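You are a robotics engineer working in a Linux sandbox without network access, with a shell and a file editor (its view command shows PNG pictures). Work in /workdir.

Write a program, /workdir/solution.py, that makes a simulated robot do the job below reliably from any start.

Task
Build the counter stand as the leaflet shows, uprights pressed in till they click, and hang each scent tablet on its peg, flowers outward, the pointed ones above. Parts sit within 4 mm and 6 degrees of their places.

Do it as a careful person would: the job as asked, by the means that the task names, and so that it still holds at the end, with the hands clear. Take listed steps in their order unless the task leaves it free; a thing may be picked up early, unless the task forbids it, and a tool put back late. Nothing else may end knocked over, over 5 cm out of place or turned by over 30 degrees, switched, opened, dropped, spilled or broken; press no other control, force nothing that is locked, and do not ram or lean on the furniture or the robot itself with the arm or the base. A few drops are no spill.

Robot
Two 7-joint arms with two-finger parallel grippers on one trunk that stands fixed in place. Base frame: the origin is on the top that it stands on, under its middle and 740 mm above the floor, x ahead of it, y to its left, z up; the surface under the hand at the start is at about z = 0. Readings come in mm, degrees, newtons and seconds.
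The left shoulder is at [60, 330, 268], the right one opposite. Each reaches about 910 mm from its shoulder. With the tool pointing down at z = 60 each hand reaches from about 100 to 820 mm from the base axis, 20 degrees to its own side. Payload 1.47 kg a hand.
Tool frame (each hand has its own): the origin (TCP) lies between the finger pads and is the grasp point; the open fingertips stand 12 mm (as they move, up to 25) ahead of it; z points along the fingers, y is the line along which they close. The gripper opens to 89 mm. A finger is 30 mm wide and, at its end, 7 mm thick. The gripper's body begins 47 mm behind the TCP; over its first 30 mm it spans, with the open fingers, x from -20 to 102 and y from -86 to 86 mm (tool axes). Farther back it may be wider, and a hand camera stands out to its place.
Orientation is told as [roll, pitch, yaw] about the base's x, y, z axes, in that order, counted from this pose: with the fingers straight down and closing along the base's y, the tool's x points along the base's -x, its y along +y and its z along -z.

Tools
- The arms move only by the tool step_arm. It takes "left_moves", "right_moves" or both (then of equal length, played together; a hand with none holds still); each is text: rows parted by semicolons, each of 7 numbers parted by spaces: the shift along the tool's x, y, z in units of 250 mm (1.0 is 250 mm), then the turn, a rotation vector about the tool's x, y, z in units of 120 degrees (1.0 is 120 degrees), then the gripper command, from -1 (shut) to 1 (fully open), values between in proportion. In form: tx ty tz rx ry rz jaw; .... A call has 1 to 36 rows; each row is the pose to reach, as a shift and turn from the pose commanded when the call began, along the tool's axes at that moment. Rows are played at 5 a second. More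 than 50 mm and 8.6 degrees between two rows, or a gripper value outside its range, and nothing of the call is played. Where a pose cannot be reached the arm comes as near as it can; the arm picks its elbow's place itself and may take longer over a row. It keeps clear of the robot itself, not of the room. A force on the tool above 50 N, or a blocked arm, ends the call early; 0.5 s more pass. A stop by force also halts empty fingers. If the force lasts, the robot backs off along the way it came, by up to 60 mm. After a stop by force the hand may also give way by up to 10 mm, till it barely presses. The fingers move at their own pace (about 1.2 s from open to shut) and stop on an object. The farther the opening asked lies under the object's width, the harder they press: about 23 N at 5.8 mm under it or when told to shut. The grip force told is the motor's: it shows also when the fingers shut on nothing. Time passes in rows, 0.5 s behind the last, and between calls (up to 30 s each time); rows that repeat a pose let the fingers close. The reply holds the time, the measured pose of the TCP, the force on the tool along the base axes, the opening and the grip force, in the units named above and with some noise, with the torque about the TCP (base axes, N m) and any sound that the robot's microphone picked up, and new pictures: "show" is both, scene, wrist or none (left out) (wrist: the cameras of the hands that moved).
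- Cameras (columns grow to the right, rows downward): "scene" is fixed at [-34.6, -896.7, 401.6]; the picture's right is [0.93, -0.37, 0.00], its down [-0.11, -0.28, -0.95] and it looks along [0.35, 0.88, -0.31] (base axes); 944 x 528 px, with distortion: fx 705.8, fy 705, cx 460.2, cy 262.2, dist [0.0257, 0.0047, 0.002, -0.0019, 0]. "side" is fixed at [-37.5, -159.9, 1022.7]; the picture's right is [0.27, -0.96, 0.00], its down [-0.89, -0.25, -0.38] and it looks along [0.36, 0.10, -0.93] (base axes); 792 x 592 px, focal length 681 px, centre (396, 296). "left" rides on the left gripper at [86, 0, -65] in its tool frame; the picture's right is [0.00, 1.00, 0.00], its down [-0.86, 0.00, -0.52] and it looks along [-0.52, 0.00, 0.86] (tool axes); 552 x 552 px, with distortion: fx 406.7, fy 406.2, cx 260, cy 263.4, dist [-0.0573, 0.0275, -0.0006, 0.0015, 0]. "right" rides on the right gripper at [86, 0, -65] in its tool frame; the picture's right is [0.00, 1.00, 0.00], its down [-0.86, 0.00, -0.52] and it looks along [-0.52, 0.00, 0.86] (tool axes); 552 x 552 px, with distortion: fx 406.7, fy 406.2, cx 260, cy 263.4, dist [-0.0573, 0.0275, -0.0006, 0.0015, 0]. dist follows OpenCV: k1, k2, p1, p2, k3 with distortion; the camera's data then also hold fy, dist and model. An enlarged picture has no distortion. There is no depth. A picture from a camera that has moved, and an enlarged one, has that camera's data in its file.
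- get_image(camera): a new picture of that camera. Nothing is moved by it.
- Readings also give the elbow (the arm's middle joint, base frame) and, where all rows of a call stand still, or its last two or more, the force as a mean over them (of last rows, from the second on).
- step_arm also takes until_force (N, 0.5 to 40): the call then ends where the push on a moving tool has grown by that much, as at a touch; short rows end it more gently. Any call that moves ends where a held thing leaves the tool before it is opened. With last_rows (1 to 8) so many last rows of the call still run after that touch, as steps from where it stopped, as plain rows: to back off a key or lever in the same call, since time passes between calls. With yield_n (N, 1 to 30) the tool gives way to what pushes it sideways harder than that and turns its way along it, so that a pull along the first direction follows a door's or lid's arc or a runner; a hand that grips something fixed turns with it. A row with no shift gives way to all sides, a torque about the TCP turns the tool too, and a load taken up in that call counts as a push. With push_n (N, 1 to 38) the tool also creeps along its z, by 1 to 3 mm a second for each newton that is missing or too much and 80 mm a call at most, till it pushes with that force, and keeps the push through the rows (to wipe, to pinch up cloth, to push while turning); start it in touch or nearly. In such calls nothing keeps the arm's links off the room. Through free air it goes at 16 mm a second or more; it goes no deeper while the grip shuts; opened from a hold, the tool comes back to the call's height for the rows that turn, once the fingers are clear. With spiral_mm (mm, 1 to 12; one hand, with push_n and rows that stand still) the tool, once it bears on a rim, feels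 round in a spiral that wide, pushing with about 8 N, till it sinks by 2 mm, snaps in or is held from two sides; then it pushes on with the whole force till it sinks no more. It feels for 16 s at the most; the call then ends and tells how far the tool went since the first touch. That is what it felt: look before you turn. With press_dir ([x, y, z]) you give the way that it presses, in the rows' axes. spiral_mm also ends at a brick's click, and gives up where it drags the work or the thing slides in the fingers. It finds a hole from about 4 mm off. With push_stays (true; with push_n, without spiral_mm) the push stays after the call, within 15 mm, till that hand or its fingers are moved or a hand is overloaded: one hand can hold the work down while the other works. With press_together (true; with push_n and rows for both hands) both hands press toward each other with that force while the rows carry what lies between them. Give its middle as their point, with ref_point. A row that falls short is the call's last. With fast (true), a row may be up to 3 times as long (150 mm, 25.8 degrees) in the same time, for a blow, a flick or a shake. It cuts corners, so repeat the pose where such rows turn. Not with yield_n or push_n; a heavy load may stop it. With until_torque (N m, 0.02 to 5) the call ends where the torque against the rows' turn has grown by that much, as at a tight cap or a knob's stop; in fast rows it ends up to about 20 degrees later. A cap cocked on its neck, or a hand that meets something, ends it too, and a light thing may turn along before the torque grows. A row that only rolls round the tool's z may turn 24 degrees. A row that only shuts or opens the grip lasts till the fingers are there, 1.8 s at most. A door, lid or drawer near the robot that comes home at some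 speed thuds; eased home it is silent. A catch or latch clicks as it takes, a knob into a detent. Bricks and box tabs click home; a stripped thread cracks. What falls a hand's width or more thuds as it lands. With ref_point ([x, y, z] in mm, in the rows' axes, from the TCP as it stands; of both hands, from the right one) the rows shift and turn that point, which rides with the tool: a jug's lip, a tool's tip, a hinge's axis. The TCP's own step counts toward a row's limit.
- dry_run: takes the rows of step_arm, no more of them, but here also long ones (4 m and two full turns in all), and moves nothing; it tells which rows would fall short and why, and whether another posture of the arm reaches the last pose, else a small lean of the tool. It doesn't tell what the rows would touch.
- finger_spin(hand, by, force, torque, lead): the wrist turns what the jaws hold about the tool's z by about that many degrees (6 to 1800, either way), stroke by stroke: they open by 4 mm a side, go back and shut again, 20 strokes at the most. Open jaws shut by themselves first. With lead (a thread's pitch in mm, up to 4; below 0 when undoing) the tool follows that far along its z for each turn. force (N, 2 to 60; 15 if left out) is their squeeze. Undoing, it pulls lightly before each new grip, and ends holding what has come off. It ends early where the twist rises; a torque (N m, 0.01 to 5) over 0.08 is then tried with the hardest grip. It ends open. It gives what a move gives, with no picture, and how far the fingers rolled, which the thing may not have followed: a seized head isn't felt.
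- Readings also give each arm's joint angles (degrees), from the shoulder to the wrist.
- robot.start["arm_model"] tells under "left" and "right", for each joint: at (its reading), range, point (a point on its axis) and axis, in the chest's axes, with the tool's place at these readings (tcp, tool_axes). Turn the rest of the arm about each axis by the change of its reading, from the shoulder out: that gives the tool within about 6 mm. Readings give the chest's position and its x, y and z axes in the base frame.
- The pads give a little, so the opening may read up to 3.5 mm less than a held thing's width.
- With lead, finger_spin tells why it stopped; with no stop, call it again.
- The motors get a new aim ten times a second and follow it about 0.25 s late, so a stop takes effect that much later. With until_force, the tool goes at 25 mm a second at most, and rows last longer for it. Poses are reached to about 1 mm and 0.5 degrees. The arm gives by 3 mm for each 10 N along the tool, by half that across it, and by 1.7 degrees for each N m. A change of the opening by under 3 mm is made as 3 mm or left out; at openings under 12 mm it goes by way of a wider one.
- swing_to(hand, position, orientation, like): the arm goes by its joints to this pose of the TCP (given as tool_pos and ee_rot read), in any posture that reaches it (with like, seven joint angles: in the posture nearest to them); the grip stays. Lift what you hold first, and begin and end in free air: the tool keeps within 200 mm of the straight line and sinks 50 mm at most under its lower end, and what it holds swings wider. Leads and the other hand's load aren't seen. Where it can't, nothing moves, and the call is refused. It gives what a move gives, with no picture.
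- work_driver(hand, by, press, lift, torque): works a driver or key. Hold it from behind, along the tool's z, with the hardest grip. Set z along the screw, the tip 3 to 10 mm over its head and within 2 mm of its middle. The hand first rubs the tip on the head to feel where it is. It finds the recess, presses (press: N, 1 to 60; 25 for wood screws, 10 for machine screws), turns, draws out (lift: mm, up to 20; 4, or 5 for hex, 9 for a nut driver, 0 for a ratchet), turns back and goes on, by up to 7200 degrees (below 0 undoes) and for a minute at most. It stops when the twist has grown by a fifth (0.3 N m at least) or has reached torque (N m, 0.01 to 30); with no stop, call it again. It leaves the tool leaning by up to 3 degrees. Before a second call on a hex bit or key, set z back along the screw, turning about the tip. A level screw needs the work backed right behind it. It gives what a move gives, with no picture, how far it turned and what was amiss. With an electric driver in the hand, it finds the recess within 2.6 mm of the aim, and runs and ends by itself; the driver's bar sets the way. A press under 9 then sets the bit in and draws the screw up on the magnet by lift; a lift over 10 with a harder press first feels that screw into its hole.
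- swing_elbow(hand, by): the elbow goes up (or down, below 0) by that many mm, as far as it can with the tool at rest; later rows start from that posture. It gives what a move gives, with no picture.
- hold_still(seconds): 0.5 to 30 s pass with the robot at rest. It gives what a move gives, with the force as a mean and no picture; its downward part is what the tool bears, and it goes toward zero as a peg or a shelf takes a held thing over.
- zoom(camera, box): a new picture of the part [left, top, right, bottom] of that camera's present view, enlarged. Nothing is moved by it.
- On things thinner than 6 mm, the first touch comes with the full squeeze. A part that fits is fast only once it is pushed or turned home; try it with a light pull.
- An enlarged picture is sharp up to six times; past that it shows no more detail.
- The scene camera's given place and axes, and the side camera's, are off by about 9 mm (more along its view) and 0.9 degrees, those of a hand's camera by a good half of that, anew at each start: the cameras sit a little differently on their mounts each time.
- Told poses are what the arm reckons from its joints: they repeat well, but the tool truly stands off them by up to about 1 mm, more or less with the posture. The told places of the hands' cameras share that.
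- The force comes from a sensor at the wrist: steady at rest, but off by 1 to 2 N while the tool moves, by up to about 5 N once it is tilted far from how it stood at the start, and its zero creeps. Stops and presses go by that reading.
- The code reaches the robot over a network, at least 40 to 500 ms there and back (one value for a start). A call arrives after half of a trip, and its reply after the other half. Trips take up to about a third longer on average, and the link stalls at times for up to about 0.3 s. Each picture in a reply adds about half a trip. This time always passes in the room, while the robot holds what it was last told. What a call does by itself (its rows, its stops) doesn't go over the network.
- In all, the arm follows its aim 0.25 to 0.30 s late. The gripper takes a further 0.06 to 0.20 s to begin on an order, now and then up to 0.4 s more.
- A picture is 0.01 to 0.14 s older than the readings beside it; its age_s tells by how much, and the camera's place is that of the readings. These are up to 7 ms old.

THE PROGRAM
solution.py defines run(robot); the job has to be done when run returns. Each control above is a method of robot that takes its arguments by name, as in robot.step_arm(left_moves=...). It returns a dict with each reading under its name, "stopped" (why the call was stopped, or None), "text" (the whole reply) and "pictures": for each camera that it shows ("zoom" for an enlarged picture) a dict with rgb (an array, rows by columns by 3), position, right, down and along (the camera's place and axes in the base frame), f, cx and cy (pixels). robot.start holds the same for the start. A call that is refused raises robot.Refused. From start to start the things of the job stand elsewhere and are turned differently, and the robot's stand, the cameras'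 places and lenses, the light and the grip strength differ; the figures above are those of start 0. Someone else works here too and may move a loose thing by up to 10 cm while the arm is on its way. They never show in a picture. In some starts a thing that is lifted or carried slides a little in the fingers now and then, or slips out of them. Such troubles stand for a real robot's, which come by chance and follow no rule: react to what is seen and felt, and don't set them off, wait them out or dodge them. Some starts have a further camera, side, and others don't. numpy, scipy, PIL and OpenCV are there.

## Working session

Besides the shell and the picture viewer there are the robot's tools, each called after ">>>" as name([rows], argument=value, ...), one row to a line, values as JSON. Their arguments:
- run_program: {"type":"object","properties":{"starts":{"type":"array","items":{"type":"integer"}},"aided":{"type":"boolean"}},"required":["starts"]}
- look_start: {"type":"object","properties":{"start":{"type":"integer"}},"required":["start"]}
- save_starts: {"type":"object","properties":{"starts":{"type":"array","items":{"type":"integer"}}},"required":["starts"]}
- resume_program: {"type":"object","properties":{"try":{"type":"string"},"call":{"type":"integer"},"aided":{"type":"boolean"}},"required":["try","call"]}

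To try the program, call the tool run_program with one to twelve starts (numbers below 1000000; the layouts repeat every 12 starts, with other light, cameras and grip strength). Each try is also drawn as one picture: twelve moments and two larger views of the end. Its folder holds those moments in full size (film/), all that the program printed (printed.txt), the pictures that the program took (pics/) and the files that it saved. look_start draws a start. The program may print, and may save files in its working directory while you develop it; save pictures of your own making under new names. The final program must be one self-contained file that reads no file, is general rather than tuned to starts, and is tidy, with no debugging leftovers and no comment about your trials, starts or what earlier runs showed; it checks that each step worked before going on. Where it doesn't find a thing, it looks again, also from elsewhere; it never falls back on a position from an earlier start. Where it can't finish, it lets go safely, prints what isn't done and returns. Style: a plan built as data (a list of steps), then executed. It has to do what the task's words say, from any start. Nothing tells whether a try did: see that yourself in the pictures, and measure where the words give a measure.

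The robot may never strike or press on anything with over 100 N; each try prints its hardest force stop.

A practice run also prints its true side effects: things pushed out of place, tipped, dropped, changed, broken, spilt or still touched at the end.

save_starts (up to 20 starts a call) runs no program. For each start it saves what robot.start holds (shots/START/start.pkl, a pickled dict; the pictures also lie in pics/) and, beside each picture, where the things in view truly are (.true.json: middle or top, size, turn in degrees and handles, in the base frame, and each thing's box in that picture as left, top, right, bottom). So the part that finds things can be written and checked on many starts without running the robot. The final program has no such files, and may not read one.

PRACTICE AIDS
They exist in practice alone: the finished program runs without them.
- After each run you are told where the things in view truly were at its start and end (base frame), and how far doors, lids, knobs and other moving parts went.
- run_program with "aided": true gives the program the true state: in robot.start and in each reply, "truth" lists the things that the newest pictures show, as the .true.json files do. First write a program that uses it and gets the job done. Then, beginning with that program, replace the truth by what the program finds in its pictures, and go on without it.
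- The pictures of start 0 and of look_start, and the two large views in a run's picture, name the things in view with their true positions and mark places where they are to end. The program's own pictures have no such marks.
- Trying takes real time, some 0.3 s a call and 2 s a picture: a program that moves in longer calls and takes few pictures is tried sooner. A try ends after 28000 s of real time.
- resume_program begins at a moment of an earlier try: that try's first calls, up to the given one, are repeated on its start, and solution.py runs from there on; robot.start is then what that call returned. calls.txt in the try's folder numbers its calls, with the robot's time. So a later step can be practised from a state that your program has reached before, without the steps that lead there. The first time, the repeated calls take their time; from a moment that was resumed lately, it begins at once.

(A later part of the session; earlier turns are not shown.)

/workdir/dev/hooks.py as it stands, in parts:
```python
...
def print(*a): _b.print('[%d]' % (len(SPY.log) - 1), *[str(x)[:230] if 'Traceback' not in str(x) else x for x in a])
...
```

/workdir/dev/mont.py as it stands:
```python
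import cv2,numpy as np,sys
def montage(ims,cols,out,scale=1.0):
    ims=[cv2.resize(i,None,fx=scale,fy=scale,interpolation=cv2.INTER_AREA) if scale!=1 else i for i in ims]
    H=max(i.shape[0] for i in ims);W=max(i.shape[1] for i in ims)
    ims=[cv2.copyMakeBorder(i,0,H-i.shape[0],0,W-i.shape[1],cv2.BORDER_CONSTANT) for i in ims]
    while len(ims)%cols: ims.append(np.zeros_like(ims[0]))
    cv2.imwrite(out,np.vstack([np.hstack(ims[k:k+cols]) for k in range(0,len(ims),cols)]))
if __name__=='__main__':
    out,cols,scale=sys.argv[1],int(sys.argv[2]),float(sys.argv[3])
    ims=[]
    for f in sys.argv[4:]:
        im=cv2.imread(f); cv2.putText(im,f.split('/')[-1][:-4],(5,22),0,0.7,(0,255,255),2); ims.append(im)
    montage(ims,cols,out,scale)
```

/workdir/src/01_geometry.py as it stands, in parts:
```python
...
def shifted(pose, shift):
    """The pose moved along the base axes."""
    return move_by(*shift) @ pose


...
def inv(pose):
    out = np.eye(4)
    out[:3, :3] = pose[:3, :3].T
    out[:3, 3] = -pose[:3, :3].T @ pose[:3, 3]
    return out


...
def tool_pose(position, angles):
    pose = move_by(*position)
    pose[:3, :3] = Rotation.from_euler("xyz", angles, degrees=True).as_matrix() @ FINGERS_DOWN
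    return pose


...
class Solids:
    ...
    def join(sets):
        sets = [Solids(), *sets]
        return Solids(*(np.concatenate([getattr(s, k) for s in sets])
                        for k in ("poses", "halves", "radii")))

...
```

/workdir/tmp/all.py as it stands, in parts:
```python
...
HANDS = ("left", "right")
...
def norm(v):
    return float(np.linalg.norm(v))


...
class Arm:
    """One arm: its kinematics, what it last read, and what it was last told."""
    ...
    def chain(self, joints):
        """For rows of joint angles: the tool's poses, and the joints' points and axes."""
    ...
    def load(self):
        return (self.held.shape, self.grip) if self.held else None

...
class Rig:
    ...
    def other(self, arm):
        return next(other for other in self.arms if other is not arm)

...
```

```bash
cd /workdir; cat src/03_vision.py src/04_search.py
```

```text
# ---------------------------------------------------------------- pictures

ORIENTATIONS = 8
EDGE_NOISE, EDGE_BIAS = 2.0, 1.0   # in pixels

# Each colour as lit and as shaded, and how far it may stray: the logarithms of red over
# green, green over blue and brightness, all relative to the wooden top.
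COLOURS = {
    "wood": ((-0.01, -0.06, 0.3), (0.05, 0.06, -0.4), 0.07),
    "white": ((-0.19, -0.36, 0.65), (-0.17, -0.32, 0.05), 0.08),
    "brown": ((0.05, -0.18, -0.65), (0.2, 0.08, -1.25), 0.11),
    "forest": ((-0.38, -0.3, -0.3), (-0.17, -0.06, -0.8), 0.11),
    "yellow": ((-0.12, 0.42, 0.3), (0.0, 0.72, -0.6), 0.15),
    "green": ((-0.56, 0.06, 0.15), (-0.34, 0.18, -0.7), 0.13),
    "blue": ((-0.62, -0.61, 0.25), (-0.36, -0.49, -0.5), 0.12),
    "purple": ((0.0, -0.77, 0.3), (0.04, -0.65, -0.5), 0.12),
    "pink": ((0.29, -0.51, 0.3), (0.34, -0.35, -0.6), 0.13),
}


class Lens:
    """What has been learnt about one hand's camera: its mounting error and its colours."""

    def __init__(self):
        self.error = np.zeros(6)
        self.table = None


class View:
    """One picture with its camera, and the fingers that show in it."""

    def __init__(self, picture, lens, width, tool=None):
        self.lens = lens
        self.rgb = np.ascontiguousarray(picture["rgb"], np.float32)
        self.focal = np.array([picture["f"], picture.get("fy", picture["f"])], float)
        self.middle = np.array([picture["cx"], picture["cy"]], float)
        self.dist = np.array(picture.get("dist", np.zeros(5)), float)
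        self.told = frame(picture["position"], picture["right"], picture["along"])
        self.tool = self.told @ inv(CAMERA_MOUNT) if tool is None else tool
        self.fingers = finger_solids(width).at(self.tool)
        self.size = np.array(self.rgb.shape[1::-1])
        self.smooth = cv2.GaussianBlur(self.rgb, (0, 0), 0.8)
        self.cache = {}

    def camera(self, error=None):
        error = self.lens.error if error is None else error
        return self.told @ move_by(*error[:3]) @ turn(error[3:])

    @property
    def eye(self):
        return self.camera()[:3, 3]

    def project(self, points, error=None):
        q = carry(inv(self.camera(error)), points)
        depth = np.maximum(q[..., 2], 1.0)
        x, y = np.clip(q[..., 0] / depth, -1.5, 1.5), np.clip(q[..., 1] / depth, -1.5, 1.5)
        k1, k2, p1, p2, k3 = self.dist
        r2 = x * x + y * y
        gain = 1 + r2 * (k1 + r2 * (k2 + r2 * k3))
        bent = np.stack([x * gain + 2 * p1 * x * y + p2 * (r2 + 2 * x * x),
                         y * gain + p1 * (r2 + 2 * y * y) + 2 * p2 * x * y], -1)
        return bent * self.focal + self.middle

    def on_level(self, pixels, z):
        """Where the rays through these pixels meet the level z."""
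        matrix = np.array([[self.focal[0], 0, self.middle[0]], [0, self.focal[1], self.middle[1]], Z])
        flat = cv2.undistortPoints(np.reshape(pixels, (-1, 1, 2)).astype(float), matrix, self.dist)
        rays = np.c_[flat[:, 0], np.ones(len(flat))] @ self.camera()[:3, :3].T
        return self.eye + rays * ((z - self.eye[2]) / np.minimum(rays[:, 2], -1e-3))[:, None]

    def inside(self, pixels, border=3):
        return ((pixels >= border) & (pixels <= self.size - 1 - border)).all(-1)

    def sample(self, image, pixels):
        pixels = pixels.astype(np.float32)
        return cv2.remap(image, pixels[..., 0], pixels[..., 1], cv2.INTER_LINEAR,
                         borderMode=cv2.BORDER_REPLICATE)

    def cached(self, key, make):
        if key not in self.cache:
            self.cache[key] = make()
        return self.cache[key]

    def gradient(self):
        """The colour gradient's direction, its strength relative to brightness, and its noise."""
        def make():
            gx = cv2.Sobel(self.smooth, cv2.CV_32F, 1, 0) / 8
            gy = cv2.Sobel(self.smooth, cv2.CV_32F, 0, 1) / 8
            xx, yy, xy = (gx * gx).sum(-1), (gy * gy).sum(-1), (gx * gy).sum(-1)
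            angle = np.arctan2(2 * xy, xx - yy) / 2
            strength = np.sqrt((xx + yy + np.hypot(xx - yy, 2 * xy)) / 2)
            strength /= self.smooth.mean(-1) + 60
            return angle, strength, max(float(np.percentile(strength, 35)), 0.003)
        return self.cached("gradient", make)

    def edge_distances(self):
        """For faint and for clear edges of each orientation, the distance to the nearest one."""
        def make():
            angle, strength, noise = self.gradient()
            grid = np.dstack(np.meshgrid(*map(np.arange, self.size)))
            across = np.dstack([np.cos(angle), np.sin(angle)])
            ridge = ((strength >= self.sample(strength, grid + across))
                     & (strength >= self.sample(strength, grid - across)))
            maps = np.empty((2, ORIENTATIONS, *strength.shape), np.uint8)
            for k in range(ORIENTATIONS):
                aligned = ridge & (np.abs(np.cos(angle - k * np.pi / ORIENTATIONS)) > 0.94)
                for level, floor in enumerate((3 * noise, 3 * noise + 0.025)):
                    blank = (~(aligned & (strength > floor))).astype(np.uint8)
                    maps[level, k] = np.minimum(4 * cv2.distanceTransform(blank, cv2.DIST_L2, 3), 255)
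            return maps
        return self.cached("distances", make)

    def likeness(self, colour):
        """How much each pixel looks like this colour, from 0 to 1."""
        def make():
            log = np.log((self.smooth + 4) / (self.lens.table + 4))
            mix = np.array([[1, 0, 1 / 3], [-1, 1, 1 / 3], [0, -1, 1 / 3]]) * (1, 1, 0.25)
            tones, strays = log @ mix.astype(np.float32), {}
            for name, (lit, shaded, tolerance) in COLOURS.items():
                lit, shaded = (np.float32((1, 1, 0.25)) * np.float32(end) for end in (lit, shaded))
                along = np.clip((tones - lit) @ (shaded - lit) / norm(shaded - lit) ** 2, 0, 1)
                off = tones - lit - along[..., None] * (shaded - lit)
                strays[name] = np.sqrt(np.einsum("ijk,ijk->ij", off, off)) / tolerance
            least = np.min(list(strays.values()), 0)
            return {name: np.uint8(255 * ramp(stray, 1.9, 0.9) * ramp(stray - least, 0.5, 0))
                    for name, stray in strays.items()}
        return self.cached("likeness", make)[colour] / np.float32(255)

    def unmasked(self):
        """1 where the picture shows the room, 0 on the fingers."""
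        def make():
            mask = np.ones(self.rgb.shape[:2], np.float32)
            corners = np.array(list(itertools.product((-1, 1), repeat=3)))
            for pose, half, radius in zip(self.fingers.poses, self.fingers.halves, self.fingers.radii):
                hull = cv2.convexHull(np.int32(self.project(carry(pose, corners * (half + radius + 2)))))
                cv2.fillConvexPoly(mask, hull, 0)
            return mask
        return self.cached("unmasked", make)


def table_colour(views):
    """The wooden top's colour in these views: the middle one of their warm pixels."""
    pixels = np.vstack([view.smooth[:340:5, ::5].reshape(-1, 3) for view in views])
    warmth = np.log((pixels[:, 0] + 4) / (pixels[:, 2] + 4))
    usual = np.percentile(warmth, 65)
    return np.median(pixels[np.abs(warmth - usual) < 0.1], 0)


# ---------------------------------------------------------------- fitting a shape to pictures

@dataclass
class Edges:
    """The points of a shape's edges that one view shows."""
    view: View
    local: np.ndarray
    pixels: np.ndarray
    normals: np.ndarray
    outline: np.ndarray
    tinted: np.ndarray
    scale: float
    share: float


def visible_edges(shape, pose, view, others, most=320):
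    eye = view.eye
    points, tangents, first, second = shape.vectors.transpose(1, 0, 2)
    toward = unit(carry(inv(pose), eye) - points)
    a, b = np.einsum("ij,ij->i", first, toward), np.einsum("ij,ij->i", second, toward)
    rim = (a > 0) != (b > 0)
    keep = np.select([shape.kinds == Shape.SHARP, shape.kinds == Shape.SMOOTH],
                     [(a > 0) | (b > 0), rim], a > 0.3)
    index = np.flatnonzero(keep)
    index = index[~shape.solids.hides(points[index], carry(inv(pose), eye), 0.7, -0.7)]
    whole = max(len(index), 1)
    index = index[view.inside(view.project(carry(pose, points[index])), 5)]
    world = carry(pose, points[index])
    index = index[~(others.hides(world, eye, margin=0.4) | view.fingers.hides(world, eye, margin=0.8))]
    share = len(index) / whole
    pixels = view.project(carry(pose, points[index]))
    along = view.project(carry(pose, points[index] + 0.2 * tangents[index])) - pixels
    normals = unit(along[:, ::-1] * (1, -1))
    outward = np.where((shape.kinds[index] == Shape.MARK)[:, None], second[index], first[index] + second[index])
    out = view.project(carry(pose, points[index] + 0.2 * outward)) - pixels
    normals *= np.where(np.einsum("ij,ij->i", out, normals) < 0, -1, 1)[:, None]
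    scale = view.focal[0] / norm(carry(pose, shape.centre) - eye)
    some = np.flatnonzero(np.linalg.norm(along, axis=1) > 0.04 * scale)
    cells = np.c_[pixels[some] // 2.5, np.round(normals[some] * 1.5)]
    some = some[np.sort(np.unique(cells, axis=0, return_index=True)[1])]
    if len(some) > most:
        some = some[np.linspace(0, len(some) - 1, most).astype(int)]
    index = index[some]
    outline = rim[index] | (shape.kinds[index] == Shape.MARK)
    tinted = shape.tinted[index] & (shape.kinds[index] != Shape.MARK) & rim[index]
    return Edges(view, points[index], pixels[some], normals[some], outline, tinted, scale, share)


def find_edges(edges, reach):
    """For each point, how far out along its normal the picture's edge lies, and how clear it is."""
    view, step = edges.view, 0.5
    offsets = np.arange(-reach - 1.5, reach + 1.6, step)
    lines = edges.pixels[:, None] + offsets[:, None] * edges.normals[:, None]
    along = edges.normals[:, None, ::-1] * (1, -1)
    profile = sum(view.sample(view.smooth, lines + k * along) for k in (-1, 0, 1)) / 3
    slope = np.linalg.norm(profile[:, 2:] - profile[:, :-2], axis=-1) / (2 * step)
    slope = (slope[:, :-2] + 2 * slope[:, 1:-1] + slope[:, 2:]) / 4
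    before, here, after = slope[:, :-2], slope[:, 1:-1], slope[:, 2:]
    offsets = offsets[3:-3]
    strength = here / (profile[:, 3:-3].mean(-1) + 60)
    clear = ramp(strength, 1.5 * view.gradient()[2], 4 * view.gradient()[2] + 0.008)
    merit = ((here >= before) & (here > after)) * np.sqrt(here) * np.exp(-(offsets / reach) ** 2)
    rows, best = np.arange(len(here)), merit.argmax(1)
    a, b, c = before[rows, best], here[rows, best], after[rows, best]
    offset = offsets[best] + step * np.clip((a - c) / np.minimum(2 * (a - 2 * b + c), -1e-6), -0.5, 0.5)
    return offset, clear[rows, best] * (merit[rows, best] > 0)


@dataclass
class Fit:
    """A fitted pose; score is the share of the outline that the pictures confirm."""
    pose: np.ndarray
    score: float = 0.0
    tint: float = 0.0
    share: float = 0.0
    matches: list = field(default_factory=list)

    @property
    def quality(self):
        return self.score * float(ramp(self.tint, 0.1, 0.45))


class Fitter:
    """Moves a shape from a guessed pose till its edges lie on those in the pictures.

    spread tells how far the guess may be off: three shifts and three turns, along
    and about the axes of pivot (by default the base axes, at the shape's centre).
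    """

    def __init__(self, shape, guess, views, spread, others=Solids(), pivot=None):
        self.shape, self.guess, self.views, self.others = shape, guess, views, others
        self.spread = np.array(spread, float)
        self.pivot = move_by(*carry(guess, shape.centre)) if pivot is None else pivot

    def pose(self, x):
        return self.pivot @ move_by(*x[:3]) @ turn(x[3:]) @ inv(self.pivot) @ self.guess

    def linearised(self, x, most):
        """Each view's edges at x, with the pixels' derivatives by the six parameters."""
        poses = [self.pose(x + 0.05 * step) for step in np.eye(6)]
        for view in self.views:
            edges = visible_edges(self.shape, self.pose(x), view, self.others, most)
            if len(edges.pixels) >= 8:
                moved = np.stack([view.project(carry(p, edges.local)) for p in poses], -1)
                yield edges, (moved - edges.pixels[..., None]) / 0.05

    def search(self, x):
        """A random search that narrows, round by round, about its best guesses."""
        random = np.random.default_rng(0)
        best, width = x[None], self.spread
        for round_ in range(6):
            seen = list(self.linearised(best[0], 140))
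            if not seen:
                break
            count = 2500 if round_ == 0 else 700
            tries = best[random.integers(len(best), size=count)] + random.normal(size=(count, 6)) * width
            tries = np.vstack([best, np.clip(tries, -3 * self.spread, 3 * self.spread)])
            merit = sum(self.merit(edges, slopes, tries - best[0], width) for edges, slopes in seen)
            merit = merit / sum(len(edges.pixels) for edges, _ in seen)
            merit -= 0.004 * ((tries / np.maximum(self.spread, 1e-6)) ** 2).sum(1)
            best, width = tries[np.argsort(-merit)[:24 if round_ < 3 else 6]], width * 0.45
        return best[0]

    def merit(self, edges, slopes, steps, width):
        view = edges.view
        wander = np.median(np.linalg.norm(slopes * width, axis=(1, 2)))
        blur = float(np.clip(0.25 * wander, 1.0, 12.0))
        pixels = edges.pixels + (steps @ slopes.reshape(-1, 6).T).reshape(len(steps), -1, 2)

        def flat(p):
            p = np.clip(p + 0.5, 0, view.size - 1).astype(np.int32)
            return p[..., 1] * view.size[0] + p[..., 0]
        angle = np.arctan2(edges.normals[:, 1], edges.normals[:, 0])
        bins = np.round(angle * ORIENTATIONS / np.pi).astype(int) % ORIENTATIONS
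        index = flat(pixels) + bins * view.size.prod()
        falloff = np.exp(-0.5 * (np.arange(256) / 4 / blur) ** 2).astype(np.float32)
        faint, clear = view.edge_distances().reshape(2, -1)
        merit = (0.4 * falloff[faint[index]] + 0.6 * falloff[clear[index]]) @ np.where(edges.outline, 1, 0.6)
        if self.shape.colour != "wood":
            likeness = view.likeness(self.shape.colour).ravel()
            step = edges.normals[edges.tinted] * max(1.5 * edges.scale, blur, 2.0)
            rim = pixels[:, edges.tinted]
            merit += 0.6 * (likeness[flat(rim - step)] - 0.6 * likeness[flat(rim + step)]).sum(1)
        return merit

    def refine(self, x):
        """Least squares on the edges found nearby; a seventh unknown lets the outline swell."""
        prior = np.diag(1 / np.maximum([*self.spread, EDGE_BIAS], 1e-3) ** 2)
        for reach in (4.0, 3.0, 2.0, 2.0):
            matches, rows = [], []
            for edges, slopes in self.linearised(x, 320):
                matches.append((edges, *find_edges(edges, reach)))
                rows.append(np.c_[np.einsum("pk,pkj->pj", edges.normals, slopes), edges.outline])
            if not matches:
                return Fit(self.pose(x))
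            rows, (outline, offsets, clear) = np.vstack(rows), map(np.concatenate, zip(
                *((edges.outline, offset, clear) for edges, offset, clear in matches)))
            weights, step = clear * np.where(outline, 1, 0.5) / EDGE_NOISE ** 2, np.zeros(7)
            for _ in range(5):
                robust = weights / (1 + ((offsets - rows @ step) / (0.3 * reach)) ** 2) ** 2
                step = np.linalg.solve(rows.T @ (rows * robust[:, None]) + prior,
                                       rows.T @ (robust * offsets) - prior[:, :6] @ x)
            x = x + step[:6]
        close = ramp(np.abs(offsets - rows @ step), 1.8, 0.8)
        seen = [edges for edges, _, _ in matches]
        return Fit(self.pose(x), float((clear * close)[outline].sum() / max(outline.sum(), 12)),
                   self.tint(seen), max(edges.share for edges in seen), matches)

    def tint(self, seen):
        """How well the colour just inside the outline agrees with the shape's."""
        values = [edges.view.sample(edges.view.likeness(self.shape.colour),
                                    (edges.pixels - edges.normals * max(2 * edges.scale, 2))[None])[0]
                  [edges.tinted] for edges in seen]
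        values = np.concatenate(values)
        return float(values.mean()) if len(values) else 0.0

    def run(self):
        return self.refine(self.search(np.zeros(6)))


def fit(shape, guess, views, spread, others=Solids(), pivot=None):
    return Fitter(shape, guess, views, spread, others, pivot).run()


UNCALIBRATED = (8, 8, 8, 0.5, 0.5, 2)


def calibrate(lens, shape, pose, views, others):
    """Finds a camera's mounting error, and the shape's pose, from views of it from several sides."""
    for spread in (UNCALIBRATED, (2, 2, 2, 0.3, 0.3, 0.4), (1, 1, 1, 0.2, 0.2, 0.2)):
        fits = [fit(shape, pose, [view], spread, others) for view in views]
        matches = [match for found in fits if found.score > 0.6 for match in found.matches]
        if len(matches) < 3:
            return None

        def moved(x):
            return move_by(*x[6:9]) @ turn(x[9] * Z, pose[:3, 3]) @ pose

        def residuals(x):
            out = [x[:6] / (3.5, 3.5, 8, 0.3, 0.3, 0.3), [moved(x)[2, 3] / 0.5]]
            for edges, offset, clear in matches:
                pixels = edges.view.project(carry(moved(x), edges.local), x[:6])
                error = np.einsum("ij,ij->i", pixels - edges.pixels, edges.normals) - offset
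                out.append(error * clear)
            return np.concatenate(out)
        x = np.r_[lens.error, np.zeros(4)]
        for loss in ("linear", "cauchy"):
            x = least_squares(residuals, x, loss=loss).x
        lens.error, pose = x[:6], moved(x)
    return pose


# ---------------------------------------------------------------- searching the table

class Atlas:
    """Several views laid over one another, on level planes above a part of the table."""
    CELL = 3.0

    def __init__(self, views, low, high):
        self.views, self.low = views, np.array(low, float)
        axes = (np.arange(a, b, self.CELL) for a, b in zip(low, high))
        self.grid = np.dstack(np.meshgrid(*axes, indexing="ij"))
        self.levels = {}

    def level(self, z):
        """At this height: each colour's mean likeness, and the edges as doubled-angle vectors."""
        if z not in self.levels:
            points = np.dstack([self.grid, np.full(self.grid.shape[:2], z)])
            sums, count = dict.fromkeys([*COLOURS, "edges"], 0), 0.6
            for view in (view for view in self.views if view.eye[2] > z + 60):
                pixels = view.project(points)
                seen = view.sample(view.unmasked(), pixels) * view.inside(pixels)
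                flat = view.sample(view.smooth, pixels)
                slope = cv2.Sobel(flat, cv2.CV_32F, 0, 1) + 1j * cv2.Sobel(flat, cv2.CV_32F, 1, 0)
                edges = (slope ** 2).sum(-1) / (8 * flat.mean(-1) + 480) ** 2
                sums["edges"] += seen * edges / (np.abs(edges) + 0.03 ** 2)
                for name in COLOURS:
                    sums[name] += seen * view.sample(view.likeness(name), pixels)
                count = count + seen
            self.levels[z] = {name: total / count * np.ones(points.shape[:2], np.float32)
                              for name, total in sums.items()}
        return self.levels[z]

    def template(self, shape, rest):
        """What to expect of the shape at rest: (x, y, height, map, weight) for each probe."""
        def some(rows, count):
            return rows[np.linspace(0, len(rows) - 1, min(count, len(rows))).astype(int)]
        balls = carry_balls(rest, shape.balls[shape.balls[:, 3] > 0.9 * shape.balls[:, 3].max()])
        inside = some(balls[np.random.default_rng(0).permutation(len(balls))], 24)
        probes = [(x, y, 20 * round(z / 20) or 6, shape.colour, 1 / len(inside)) for x, y, z, _ in inside]
        if shape.colour != "wood":
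            low, high = balls[:, :3].min(0), balls[:, :3].max(0)
            ring = oblong(*(high - low)[:2] + 2 * balls[0, 3] + 16) + (low + high)[:2] / 2
            ring = np.linspace(ring, np.roll(ring, 1, 0), 4, endpoint=False).reshape(-1, 2)
            probes += [(x, y, 20 * round((low + high)[2] / 40) or 6, shape.colour, -0.6 / 16) for x, y in ring]
        points = carry(rest, shape.vectors[:, 0])
        tangents, first, second = (shape.vectors[:, 1:] @ rest[:3, :3].T).transpose(1, 0, 2)
        upper = (np.abs(tangents[:, 2]) < 0.05) & (np.maximum(first[:, 2], second[:, 2]) > 0.45)
        upper = some(np.flatnonzero(upper & (shape.kinds != Shape.SMOOTH)), 60)
        if len(upper) == 60:
            probes += [(x, y, 4 * round(z / 4), "edges", -complex(tx, -ty) ** 2 / 60)
                       for (x, y, z), (tx, ty, _) in zip(points[upper], tangents[upper])]
        return probes

    def scan(self, shape, rest, count):
        """The likeliest poses of the shape, as it rests, with its front on the robot's side."""
        probes = self.template(shape, rest)
        reach = max(np.hypot(x, y) for x, y, *_ in probes)
        pad, (rows, columns) = int(reach / self.CELL) + 2, self.grid.shape[:2]
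        maps = {(z, name): np.pad(self.level(z)[name], pad) for _, _, z, name, _ in probes}
        yaws = np.linspace(0, -180, int(np.pi * reach / 5) + 1, endpoint=False)
        best, best_yaw = np.full((rows, columns), -9.0), np.zeros((rows, columns))
        for yaw in yaws:
            spin, total = np.exp(1j * np.radians(yaw)), np.zeros((rows, columns), np.float32)
            for x, y, z, name, weight in probes:
                at = complex(x, y) * spin / self.CELL
                i, j = pad + round(at.real), pad + round(at.imag)
                values = maps[z, name][i:i + rows, j:j + columns]
                total += (values * complex(weight / spin ** 2)).real if name == "edges" else values * weight
            best_yaw[total > best], best = yaw, np.maximum(best, total)
        for _ in range(count):
            i, j = np.unravel_index(best.argmax(), best.shape)
            if best[i, j] < 0.2:
                break
            pose = placed(*self.grid[i, j], 0, best_yaw[i, j])
            yield pose @ rest
            apart = np.abs((self.grid - self.grid[i, j]) @ pose[:2, :2])
            best[(apart < np.maximum(np.abs([probe[:2] for probe in probes]).max(0), 24)).all(-1)] = -9


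def best_views(shape, pose, views, others, count):
    """The views that show the most of the shape, from different sides."""
    seen = [visible_edges(shape, pose, view, others) for view in views]
    worth = {edges.view: edges.share ** 2 * edges.scale for edges in seen if len(edges.pixels) >= 8}
    centre, chosen = carry(pose, shape.centre), []
    while worth and len(chosen) < count:
        chosen.append(max(worth, key=worth.get))
        del worth[chosen[-1]]
        for view in worth:
            worth[view] *= 0.4 + 0.6 * ramp(angle_between(view.eye - centre, chosen[-1].eye - centre), 0, 30)
    return chosen
```

```bash
cd /workdir; export OMP_NUM_THREADS=1; cat > dev/t22.py <<'EOF'
from lib import *
seen=set()
for d in sorted(glob.glob('/workdir/runs/01[01]_*')):
    if not os.path.exists(d+'/log.pkl'): print(d,'no log'); continue
    L=pickle.load(open(d+'/log.pkl','rb')); last=L[0][2]; n_sw=0;n_ref=0
    for i,(n,kw,r) in enumerate(L):
        if n=='swing_to':
            n_sw+=1
            if isinstance(r,str):
                n_ref+=1
                h=kw['hand']; key=(d,tuple(np.round(kw['like'])),tuple(np.round(last[h+'_joint angles'])))
                if key not in seen and n_ref<9:
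                    seen.add(key); print(d[-8:],i,h[0],np.round(last[h+'_joint angles']).astype(int),'->',np.round(kw['like']).astype(int),np.round(last[h+'_tool_pos']).astype(int),np.round(kw['position']).astype(int),np.round(kw['orientation']).astype(int),r[-60:])
        if isinstance(r,dict): last={**last,**r}
    print(d,n_sw,n_ref)
EOF
python3 dev/t22.py
```

```text
0_start3 217 r [ -77  -41   49  145 -138  -56  -39] -> [-20 -30  30 135 -93 -10 -68] [ 335 -349  191] [ 518 -119  403] [ 16 -68  -6] it found no way there; nothing moved
/workdir/runs/010_start3 82 9
0_start8 63 l [  63   18 -101   92   49   87  147] -> [-43 -34  47 120  24  86 154] [578 428 427] [411 207 328] [  0   0 -22] it found no way there; nothing moved
0_start8 65 l [  63   18 -100   92   49   87  148] -> [-43 -34  47 120  24  86 154] [579 428 427] [411 207 328] [  0   0 -22] it found no way there; nothing moved
/workdir/runs/010_start8 49 18
start100 205 l [  48  -26   -2  140  -12   54 -137] -> [  77   29    0   89  -12   59 -100] [350  69 259] [ 235 -260  164] [  0 -11  -3] it found no way there; nothing moved
start100 207 l [  58    2    3  115  -12   57 -119] -> [  77   29    0   89  -12   59 -100] [ 332 -101  244] [ 235 -260  164] [  0 -11  -3] it found no way there; nothing moved
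start100 209 l [  62   15    7  102  -14   58 -108] -> [  77   29    0   89  -12   59 -100] [ 293 -186  212] [ 235 -260  164] [  0 -11  -3] it found no way there; nothing moved
start100 211 l [  68   22    5   96  -14   59 -103] -> [  77   29    0   89  -12   59 -100] [ 268 -223  189] [ 235 -260  164] [  0 -11  -3] it found no way there; nothing moved
start100 214 l [  68   22    5   96  -14   59 -103] -> [  73   26    3   93  -13   59 -102] [ 267 -224  189] [ 252 -243  177] [  0 -10  -3] it found no way there; nothing moved
start100 216 l [  69   24    5   94  -14   59 -102] -> [  73   26    3   93  -13   59 -102] [ 259 -234  184] [ 252 -243  177] [  0 -10  -3] it found no way there; nothing moved
start100 217 l [  69   24    5   94  -14   59 -102] -> [  71   25    4   93  -13   59 -102] [ 259 -234  184] [ 256 -238  181] [  0 -11  -3] it found no way there; nothing moved
/workdir/runs/011_start100 126 72
/workdir/runs/011_start101 no log
start102 18 l [ 51   4   8 101   7  64 -34] -> [ 73  19   0  81  -5  82 -67] [ 323 -149  312] [ 246 -202  294] [ 0 -5 40] it found no way there; nothing moved
start102 20 l [ 60  12   6  91   1  73 -50] -> [ 73  19   0  81  -5  82 -67] [ 286 -178  303] [ 246 -202  294] [ 0 -5 40] it found no way there; nothing moved
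start102 22 l [ 68  16   1  86  -1  78 -59] -> [ 73  19   0  81  -5  82 -67] [ 267 -190  298] [ 246 -202  294] [ 0 -5 40] it found no way there; nothing moved
start102 23 l [ 68  16   1  86  -1  78 -59] -> [ 70  17   0  84  -3  80 -63] [ 267 -190  298] [ 256 -196  296] [-1 -3 46] it found no way there; nothing moved
start102 39 l [ 51   4   8 102   7  63 -34] -> [ 73  19   0  81  -5  82 -67] [ 323 -149  312] [ 246 -202  294] [ 0 -5 40] it found no way there; nothing moved
start102 41 l [ 60  12   6  92   1  72 -50] -> [ 73  19   0  81  -5  82 -67] [ 286 -178  303] [ 246 -202  294] [ 0 -5 40] it found no way there; nothing moved
start102 43 l [ 67  15   2  87  -2  77 -58] -> [ 73  19   0  81  -5  82 -67] [ 267 -190  298] [ 246 -202  294] [ 0 -5 40] it found no way there; nothing moved
start102 44 l [ 67  15   2  87  -2  77 -58] -> [ 70  17   1  84  -3  79 -63] [ 267 -190  298] [ 256 -196  296] [-1 -3 46] it found no way there; nothing moved
/workdir/runs/011_start102 129 36
/workdir/runs/011_start103 no log
start104 329 l [  61  -17    0  132  -15   58 -115] -> [  78   17    0  101  -16   55 -110] [296 -13 258] [ 224 -228  207] [  0 -15 -17] it found no way there; nothing moved
start104 331 l [  64    0    6  117  -16   57 -112] -> [  78   17    0  101  -16   55 -110] [ 274 -123  245] [ 224 -228  207] [  0 -15 -17] it found no way there; nothing moved
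start104 333 l [  66    9    8  109  -17   57 -110] -> [  78   17    0  101  -16   55 -110] [ 252 -178  228] [ 224 -228  207] [  0 -15 -17] it found no way there; nothing moved
start104 335 l [  67   13    9  105  -18   56 -109] -> [  78   17    0  101  -16   55 -110] [ 239 -203  218] [ 224 -228  207] [  0 -15 -17] it found no way there; nothing moved
start104 337 l [  68   13    9  105  -18   56 -109] -> [  78   17    0  101  -16   55 -110] [ 238 -203  218] [ 224 -228  207] [  0 -15 -17] it found no way there; nothing moved
start104 338 l [  68   13    9  105  -18   56 -109] -> [  73   15    5  103  -17   56 -109] [ 238 -203  218] [ 231 -216  212] [  0 -15 -16] it found no way there; nothing moved
start104 340 l [  68   14   10  104  -19   56 -109] -> [  73   15    5  103  -17   56 -109] [ 235 -210  216] [ 231 -216  212] [  0 -15 -16] it found no way there; nothing moved
start104 341 l [  68   14   10  104  -19   56 -109] -> [  70   15    7  104  -18   56 -109] [ 235 -210  216] [ 233 -213  214] [  0 -15 -16] it found no way there; nothing moved
/workdir/runs/011_start104 133 36
/workdir/runs/011_start105 80 0
start106 220 l [ 34  -9   2 106   0  82 -54] -> [ 75  22   0  92 -12  66 -88] [411  74 350] [ 249 -222  209] [  0 -11  12] it found no way there; nothing moved
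start106 222 l [ 52   7   4  99  -6  74 -71] -> [ 75  22   0  92 -12  66 -88] [370 -81 288] [ 249 -222  209] [  0 -11  12] it found no way there; nothing moved
start106 224 l [ 61  14   4  95 -10  70 -79] -> [ 75  22   0  92 -12  66 -88] [ 319 -156  251] [ 249 -222  209] [  0 -11  12] it found no way there; nothing moved
start106 226 l [ 64  18   7  94 -12  68 -83] -> [ 75  22   0  92 -12  66 -88] [ 287 -190  230] [ 249 -222  209] [  0 -11  12] it found no way there; nothing moved
start106 228 l [ 64  18   7  94 -12  68 -82] -> [ 75  22   0  92 -12  66 -88] [ 286 -190  230] [ 249 -222  209] [  0 -11  12] it found no way there; nothing moved
start106 229 l [ 64  18   7  94 -12  68 -82] -> [ 70  20   4  93 -12  67 -85] [ 286 -190  230] [ 268 -206  219] [  0 -10  17] it found no way there; nothing moved
start106 230 l [ 64  18   7  94 -12  68 -82] -> [ 67  19   5  93 -12  68 -84] [ 286 -190  230] [ 277 -198  224] [ -1 -10  20] it found no way there; nothing moved
start106 231 l [ 64  18   7  94 -12  68 -82] -> [ 65  19   6  93 -12  68 -83] [ 286 -190  230] [ 282 -194  227] [-1 -9 21] it found no way there; nothing moved
/workdir/runs/011_start106 97 36
/workdir/runs/011_start107 47 0
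_start96 254 l [  58  -21    0  134  -12   61 -114] -> [61 49 24 66 -7 72 71] [296  17 262] [ 188 -309  124] [  0 -12 171] it found no way there; nothing moved
_start96 256 l [ 62  14   9 100  -8  67 -22] -> [61 49 24 66 -7 72 71] [ 262 -171  228] [ 188 -309  124] [  0 -12 171] it found no way there; nothing moved
_start96 257 l [ 62  14   9 100  -8  67 -22] -> [61 31 16 83 -8 70 25] [ 262 -171  228] [ 224 -250  180] [  0  -3 126] it found no way there; nothing moved
_start96 259 l [63 23 12 91 -8 69  1] -> [61 31 16 83 -8 70 25] [ 244 -212  205] [ 224 -250  180] [  0  -3 126] it found no way there; nothing moved
_start96 261 l [63 22 12 91 -8 68  1] -> [61 49 24 66 -7 72 71] [ 243 -213  205] [ 188 -309  124] [  0 -12 171] it found no way there; nothing moved
_start96 262 l [63 22 12 91 -8 68  1] -> [62 36 18 79 -7 70 36] [ 243 -213  205] [ 213 -267  166] [  1  -5 137] it found no way there; nothing moved
_start96 263 l [63 22 12 91 -8 68  1] -> [62 29 15 85 -8 69 19] [ 243 -213  205] [ 228 -241  186] [ -1  -2 121] it found no way there; nothing moved
_start96 264 l [63 22 12 91 -8 68  1] -> [62 26 13 88 -8 69 10] [ 243 -213  205] [ 235 -228  196] [ -2  -2 113] it found no way there; nothing moved
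/workdir/runs/011_start96 110 40
_start97 35 r [  43   -3   -4   85   19  119 -135] -> [ 74  12   0  91  -4  81 -46] [280 -50 442] [221 168 294] [  0  -5 -60] it found no way there; nothing moved
_start97 37 r [ 51   5   5  88   7 100 -90] -> [ 74  12   0  91  -4  81 -46] [277  57 363] [221 168 294] [  0  -5 -60] it found no way there; nothing moved
_start97 39 r [ 57   8   9  89   1  90 -67] -> [ 74  12   0  91  -4  81 -46] [256 113 326] [221 168 294] [  0  -5 -60] it found no way there; nothing moved
_start97 41 r [ 66  10   4  90  -2  86 -56] -> [ 74  12   0  91  -4  81 -46] [241 141 310] [221 168 294] [  0  -5 -60] it found no way there; nothing moved
_start97 74 r [  33  -13    0   96   20  118 -134] -> [ 74  12   0  91  -4  81 -46] [265 -94 442] [221 168 294] [  0  -5 -60] it found no way there; nothing moved
_start97 76 r [ 39   0  14  93   8  99 -90] -> [ 74  12   0  91  -4  81 -46] [282  28 367] [221 168 294] [  0  -5 -60] it found no way there; nothing moved
_start97 78 r [ 56   6   8  92   2  90 -68] -> [ 74  12   0  91  -4  81 -46] [263  97 331] [221 168 294] [  0  -5 -60] it found no way there; nothing moved
_start97 80 r [ 65   9   4  91  -1  86 -57] -> [ 74  12   0  91  -4  81 -46] [245 133 312] [221 168 294] [  0  -5 -60] it found no way there; nothing moved
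/workdir/runs/011_start97 227 36
/workdir/runs/011_start98 no log
/workdir/runs/011_start99 no log
```

```bash
cd /workdir; export OMP_NUM_THREADS=1; cat > dev/t23.py <<'EOF'
from lib import *
def segd(a,b,c,d):
    t=np.linspace(0,1,30)[:,None]; P=a+t*(b-a); Q=c+t*(d-c); D=np.linalg.norm(P[:,None]-Q,axis=-1); return D.min()
def feats(arm,other,q,qo):
    _,p,ax=arm.chain(q); _,po,_=other.chain(qo); p=p[0];po=po[0]; tool=arm.chain(q)[0][0][:3,3]; to=other.chain(qo)[0][0][:3,3]
    me=[(p[1],p[3]),(p[3],p[5]),(p[5],tool)]; ot=[(po[1]*(1,1,0),po[1]),(po[1],po[3]),(po[3],po[5]),(po[5],to)]
    m=(np.array([0,0,0.]),np.array([0,0,1000.]))
    return 'mast %s fore-other %s hand-other %s elbow %s wrist %s oelbow %s'%([int(segd(*s,*m)) for s in me],[int(segd(*me[1],*o)) for o in ot],[int(segd(*me[2],*o)) for o in ot],p[3].astype(int),p[5].astype(int),po[3].astype(int)),min(segd(*s,*m) for s in me),min(segd(*s,*o) for s in me for o in ot)
for d in sorted(glob.glob('/workdir/runs/01[01]_*')):
    if not os.path.exists(d+'/log.pkl'): continue
    L=pickle.load(open(d+'/log.pkl','rb')); last=L[0][2]; arms={h:Arm(h,last) for h in HANDS}; ok=[]; shown=0
    for i,(n,kw,r) in enumerate(L):
        if n=='swing_to':
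            h=kw['hand']; o=HANDS[h=='left']
            if isinstance(r,str):
                if np.abs(np.array(kw['like'])-last[h+'_joint angles']).max()<6 and shown<1:
                    shown+=1; print(d[-8:],i,'AT',feats(arms[h],arms[o],np.array(last[h+'_joint angles']),np.array(last[o+'_joint angles']))[0])
            else: ok.append((feats(arms[h],arms[o],np.array(r[h+'_joint angles']),np.array(r[o+'_joint angles'])),i))
        if isinstance(r,dict): last={**last,**r}
    print('   ok mast',min(ok,key=lambda e:e[0][1])[0][0]); print('   ok other',min(ok,key=lambda e:e[0][2])[0][0])
EOF
python3 dev/t23.py
```

```text
   ok mast mast [157, 157, 472] fore-other [532, 456, 457, 762] hand-other [725, 727, 768, 1013] elbow [  53 -147  503] wrist [ 303 -390  460] oelbow [-19 301 553]
   ok other mast [230, 215, 334] fore-other [357, 357, 460, 544] hand-other [343, 343, 460, 544] elbow [149 175 506] wrist [ 312 -119  408] oelbow [ -69 -344  535]
   ok mast mast [206, 175, 280] fore-other [376, 362, 408, 590] hand-other [364, 362, 411, 590] elbow [ 64 195 533] wrist [274 -56 410] oelbow [ -22 -303  552]
   ok other mast [258, 184, 250] fore-other [408, 376, 401, 538] hand-other [293, 293, 401, 538] elbow [  98 -239  548] wrist [236  83 541] oelbow [-69 343 535]
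start100 214 AT mast [213, 160, 254] fore-other [286, 226, 256, 489] hand-other [229, 226, 256, 483] elbow [114 180 519] wrist [ 208 -144  428] oelbow [  31 -276  559]
   ok mast mast [207, 155, 254] fore-other [274, 215, 250, 481] hand-other [218, 215, 250, 475] elbow [114 173 515] wrist [ 202 -154  423] oelbow [  31 -276  559]
   ok other mast [164, 161, 359] fore-other [267, 210, 248, 386] hand-other [241, 212, 249, 386] elbow [144  76 397] wrist [ 251 -256  439] oelbow [  31 -276  559]
start102 23 AT mast [236, 176, 262] fore-other [389, 253, 253, 489] hand-other [251, 248, 253, 486] elbow [107 209 536] wrist [ 234 -117  543] oelbow [  35 -274  559]
   ok mast mast [237, 175, 259] fore-other [387, 251, 251, 489] hand-other [249, 246, 251, 485] elbow [107 211 537] wrist [ 230 -116  543] oelbow [  34 -274  559]
   ok other mast [237, 175, 259] fore-other [387, 251, 251, 489] hand-other [249, 246, 251, 485] elbow [108 211 536] wrist [ 231 -117  542] oelbow [  34 -274  559]
start104 338 AT mast [239, 142, 204] fore-other [305, 224, 242, 513] hand-other [218, 219, 242, 493] elbow [ 96 219 541] wrist [ 171 -111  450] oelbow [  30 -275  559]
   ok mast mast [242, 138, 204] fore-other [330, 213, 218, 495] hand-other [212, 210, 218, 472] elbow [ 94 222 543] wrist [ 166 -117  497] oelbow [  30 -275  559]
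   ok other mast [242, 138, 204] fore-other [330, 213, 218, 495] hand-other [212, 210, 218, 472] elbow [ 94 222 543] wrist [ 166 -117  497] oelbow [  30 -275  559]
   ok mast mast [293, 207, 253] fore-other [447, 328, 328, 574] hand-other [344, 328, 328, 574] elbow [ 88 279 559] wrist [250 -31 541] oelbow [  30 -274  558]
   ok other mast [293, 207, 253] fore-other [447, 328, 328, 574] hand-other [344, 328, 328, 574] elbow [ 88 279 559] wrist [250 -31 541] oelbow [  30 -274  558]
start106 229 AT mast [231, 175, 262] fore-other [333, 249, 260, 495] hand-other [263, 249, 260, 495] elbow [116 199 529] wrist [ 228 -128  473] oelbow [  31 -275  559]
   ok mast mast [231, 175, 262] fore-other [334, 249, 260, 496] hand-other [264, 249, 260, 496] elbow [116 199 529] wrist [ 229 -128  473] oelbow [  31 -275  559]
   ok other mast [231, 175, 262] fore-other [334, 249, 260, 496] hand-other [264, 249, 260, 496] elbow [116 199 529] wrist [ 229 -128  473] oelbow [  31 -275  559]
   ok mast mast [227, 143, 216] fore-other [299, 220, 240, 504] hand-other [217, 218, 240, 496] elbow [ 94 206 536] wrist [ 178 -122  448] oelbow [  30 -275  559]
   ok other mast [227, 143, 216] fore-other [299, 220, 240, 504] hand-other [217, 218, 240, 496] elbow [ 94 206 536] wrist [ 178 -122  448] oelbow [  30 -275  559]
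_start96 302 AT mast [222, 168, 263] fore-other [318, 226, 238, 471] hand-other [217, 219, 238, 471] elbow [122 186 521] wrist [ 216 -149  478] oelbow [  30 -274  559]
   ok mast mast [335, 153, 136] fore-other [490, 359, 359, 666] hand-other [306, 294, 337, 626] elbow [ 35 404 555] wrist [137  68 542] oelbow [  31 -274  559]
   ok other mast [185, 169, 317] fore-other [263, 225, 275, 446] hand-other [202, 202, 276, 361] elbow [135 125 470] wrist [ 246 -200  401] oelbow [  31 -274  559]
   ok mast mast [263, 167, 222] fore-other [414, 254, 254, 512] hand-other [257, 247, 251, 511] elbow [  92 -246  551] wrist [205  85 568] oelbow [ 35 274 559]
   ok other mast [263, 167, 222] fore-other [414, 254, 254, 512] hand-other [257, 247, 251, 511] elbow [  92 -246  551] wrist [205  85 568] oelbow [ 35 274 559]
```

View /workdir/start0/pics/000_scene.png

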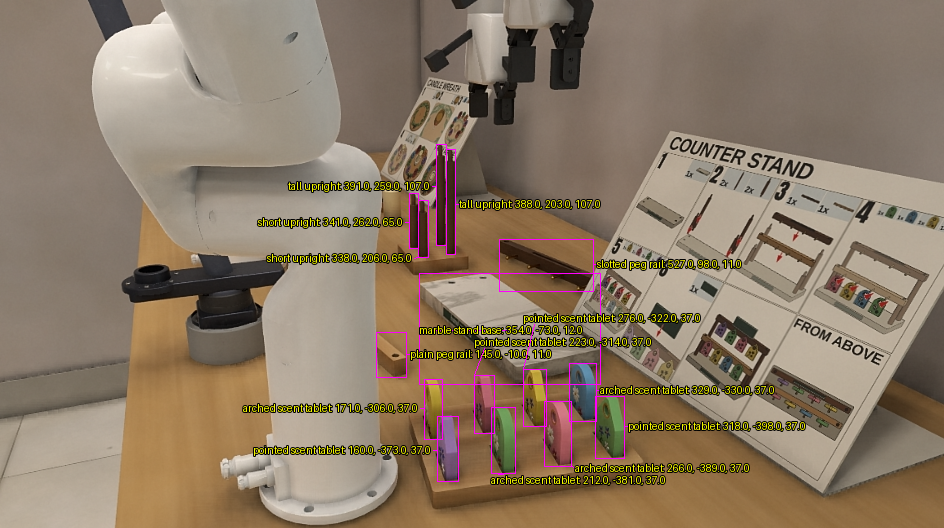

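```bash
cd /workdir; export OMP_NUM_THREADS=1; cat > tmp/exp1.py <<'EOF'

def run(robot):
    np.set_printoptions(suppress=True, precision=0, linewidth=200)
    start = robot.start
    print(list(start))
    import pickle
    L = pickle.load(open('/workdir/runs/011_start102/log.pkl','rb')) if False else None
    def pose_of(r,h): return tool_pose(np.array(r[h+'_tool_pos']), r[h+'_ee_rot'])
    cur = pose_of(start,'left')
    for tgt in ((246,-202,294),(200,-260,200),(170,-310,124)):
        ch = inv(cur) @ shifted(cur, np.array(tgt)-cur[:3,3])
        rows=';'.join(' '.join('%.4f'%v for v in [*(ch[:3,3]*t/250),0,0,0,1]) for t in (0.25,0.5,0.75,1))
        r = robot.dry_run(left_moves=rows)
        print('DRY', tgt, r['text'][:700])
    for k in range(5):
        ch = inv(cur) @ shifted(cur, np.array((-15,-20,-20)))
        r = robot.step_arm(left_moves=' '.join('%.4f'%v for v in [*(ch[:3,3]/250),0,0,0,1]))
        cur = pose_of(r,'left')
        print(np.array(r['left_tool_pos']), np.array(r['left_joint angles']), r['stopped'], r['text'][:150].replace('\n',' '))
EOF
cat src/01_geometry.py tmp/exp1.py > solution.py; ls runs/011_start102; sed -n 15,26p runs/011_start102/calls.txt | cut -c1-200
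```

```text
calls.txt
film
film.png
log.pkl
pics
printed.txt
solution.py
15 27.1 s step_arm
16 31.7 s swing_to
17 32.5 s step_arm
18 33.8 s swing_to
19 34.9 s swing_to
20 37.0 s swing_to
21 38.7 s swing_to
22 39.5 s step_arm
23 41.0 s swing_to
24 41.8 s step_arm
25 44.3 s swing_to
26 45.1 s step_arm
```

>>> resume_program(try="011_start102", call=21, aided=true)

```text
start 102: the program ran to its end; ended at 44 s after 8 calls; force stops 0; side effects: none; picture: runs/012_start102/film.png
truly, at the start (base frame, mm): marble stand base middle [324.0, -136.0, 12.0], turned -83.0 degrees; plain peg rail middle [155.0, 3.0, 11.0], turned 74.0 degrees; arched scent tablet middle [281.0, -450.0, 37.0], turned -97.0 degrees; arched scent tablet middle [182.0, -370.0, 37.0], turned -97.0 degrees; arched scent tablet middle [341.0, -388.0, 37.0], turned -97.0 degrees; arched scent tablet middle [227.0, -443.0, 37.0], turned -97.0 degrees; slotted peg rail middle [477.0, -115.0, 11.0], turned -92.0 degrees; pointed scent tablet middle [175.0, -437.0, 37.0], turned -97.0 degrees; pointed scent tablet middle [334.0, -456.0, 37.0], turned -97.0 degrees; pointed scent tablet middle [235.0, -376.0, 37.0], turned -97.0 degrees; pointed scent tablet middle [289.0, -382.0, 37.0], turned -97.0 degrees; header sign middle [285.0, 128.0, 31.0], turned -79.0 degrees; short upright middle [411.0, 171.0, 65.0], turned -81.0 degrees; short upright middle [420.0, 116.0, 65.0], turned -81.0 degrees; tall upright middle [460.0, 179.0, 107.0], turned -81.0 degrees; tall upright middle [469.0, 124.0, 107.0], turned -81.0 degrees
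truly, at the end (base frame, mm): marble stand base middle [324.0, -136.0, 12.0], turned -83.0 degrees; plain peg rail middle [155.0, 3.0, 11.0], turned 74.0 degrees; arched scent tablet middle [281.0, -450.0, 37.0], turned -97.0 degrees; arched scent tablet middle [182.0, -370.0, 37.0], turned -97.0 degrees; arched scent tablet middle [341.0, -388.0, 37.0], turned -97.0 degrees; arched scent tablet middle [227.0, -443.0, 37.0], turned -97.0 degrees; slotted peg rail middle [477.0, -115.0, 11.0], turned -92.0 degrees; pointed scent tablet middle [175.0, -437.0, 37.0], turned -97.0 degrees; pointed scent tablet middle [334.0, -456.0, 37.0], turned -97.0 degrees; pointed scent tablet middle [235.0, -376.0, 37.0], turned -97.0 degrees; pointed scent tablet middle [289.0, -382.0, 37.0], turned -97.0 degrees; header sign middle [285.0, 128.0, 31.0], turned -79.0 degrees; short upright middle [411.0, 171.0, 65.0], turned -81.0 degrees; short upright middle [420.0, 116.0, 65.0], turned -81.0 degrees; tall upright middle [460.0, 179.0, 107.0], turned -81.0 degrees; tall upright middle [469.0, 124.0, 107.0], turned -81.0 degrees
['stopped', 'text', 'time_s', 'left_tool_pos', 'left_ee_rot', 'left_contact_force', 'left_moment', 'left_grip_width', 'left_finger_force', 'left_joint angles', 'left_elbow', 'right_tool_pos', 'right_ee_rot', 'right_contact_force', 'right_moment', 'right_grip_width', 'right_finger_force', 'right_joint angles', 'right_elbow', 'chest position', 'chest axes', 'truth', 'pictures', 'arm_model']
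DRY (246, -202, 294) every row is in reach
DRY (200, -260, 200) left hand would fall short: row 4 (row 4: the arm would meet the other arm; short by 102.0 mm and 0.0 degrees; no clear posture reaches the last pose from here)
DRY (170, -310, 124) left hand would fall short: row 4 (row 4: the arm would meet the other arm; short by 113.0 mm and 0.0 degrees; no clear posture reaches the last pose from here)
[203. 328. 425.] [  25.  -50.  -13.  120.   -3.  120. -148.] None time_s: 40.7 left_tool_pos: [202.9, 328.5, 425.0] left_ee_rot: [-0.2, 12.8, 15.6] left_contact_force: [0.0, 0.4, 0.5] left_moment: [-0.05, -0.02, 0.02
[188. 308. 405.] [  25.  -54.  -10.  126.   -0.  118. -145.] None time_s: 41.5 left_tool_pos: [188.1, 308.2, 404.6] left_ee_rot: [0.0, 12.8, 15.6] left_contact_force: [-0.8, 0.4, 0.5] left_moment: [-0.05, -0.13, 0.02
[173. 288. 384.] [  25.  -57.   -7.  131.    2.  116. -142.] None time_s: 42.3 left_tool_pos: [173.3, 288.1, 384.2] left_ee_rot: [0.0, 12.8, 15.6] left_contact_force: [-0.4, 0.3, 0.9] left_moment: [-0.04, -0.07, 0.02
[158. 268. 365.] [  24.  -61.   -3.  136.    6.  114. -140.] None time_s: 43.1 left_tool_pos: [158.5, 268.4, 364.9] left_ee_rot: [0.0, 12.8, 15.5] left_contact_force: [-0.4, 0.3, 1.0] left_moment: [-0.03, -0.09, 0.02
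[143. 248. 345.] [  24.  -64.    0.  141.    9.  113. -137.] None time_s: 44.0 left_tool_pos: [142.8, 247.6, 344.9] left_ee_rot: [0.0, 12.7, 15.5] left_contact_force: [-0.2, 0.1, 0.8] left_moment: [-0.02, -0.04, 0.01
```

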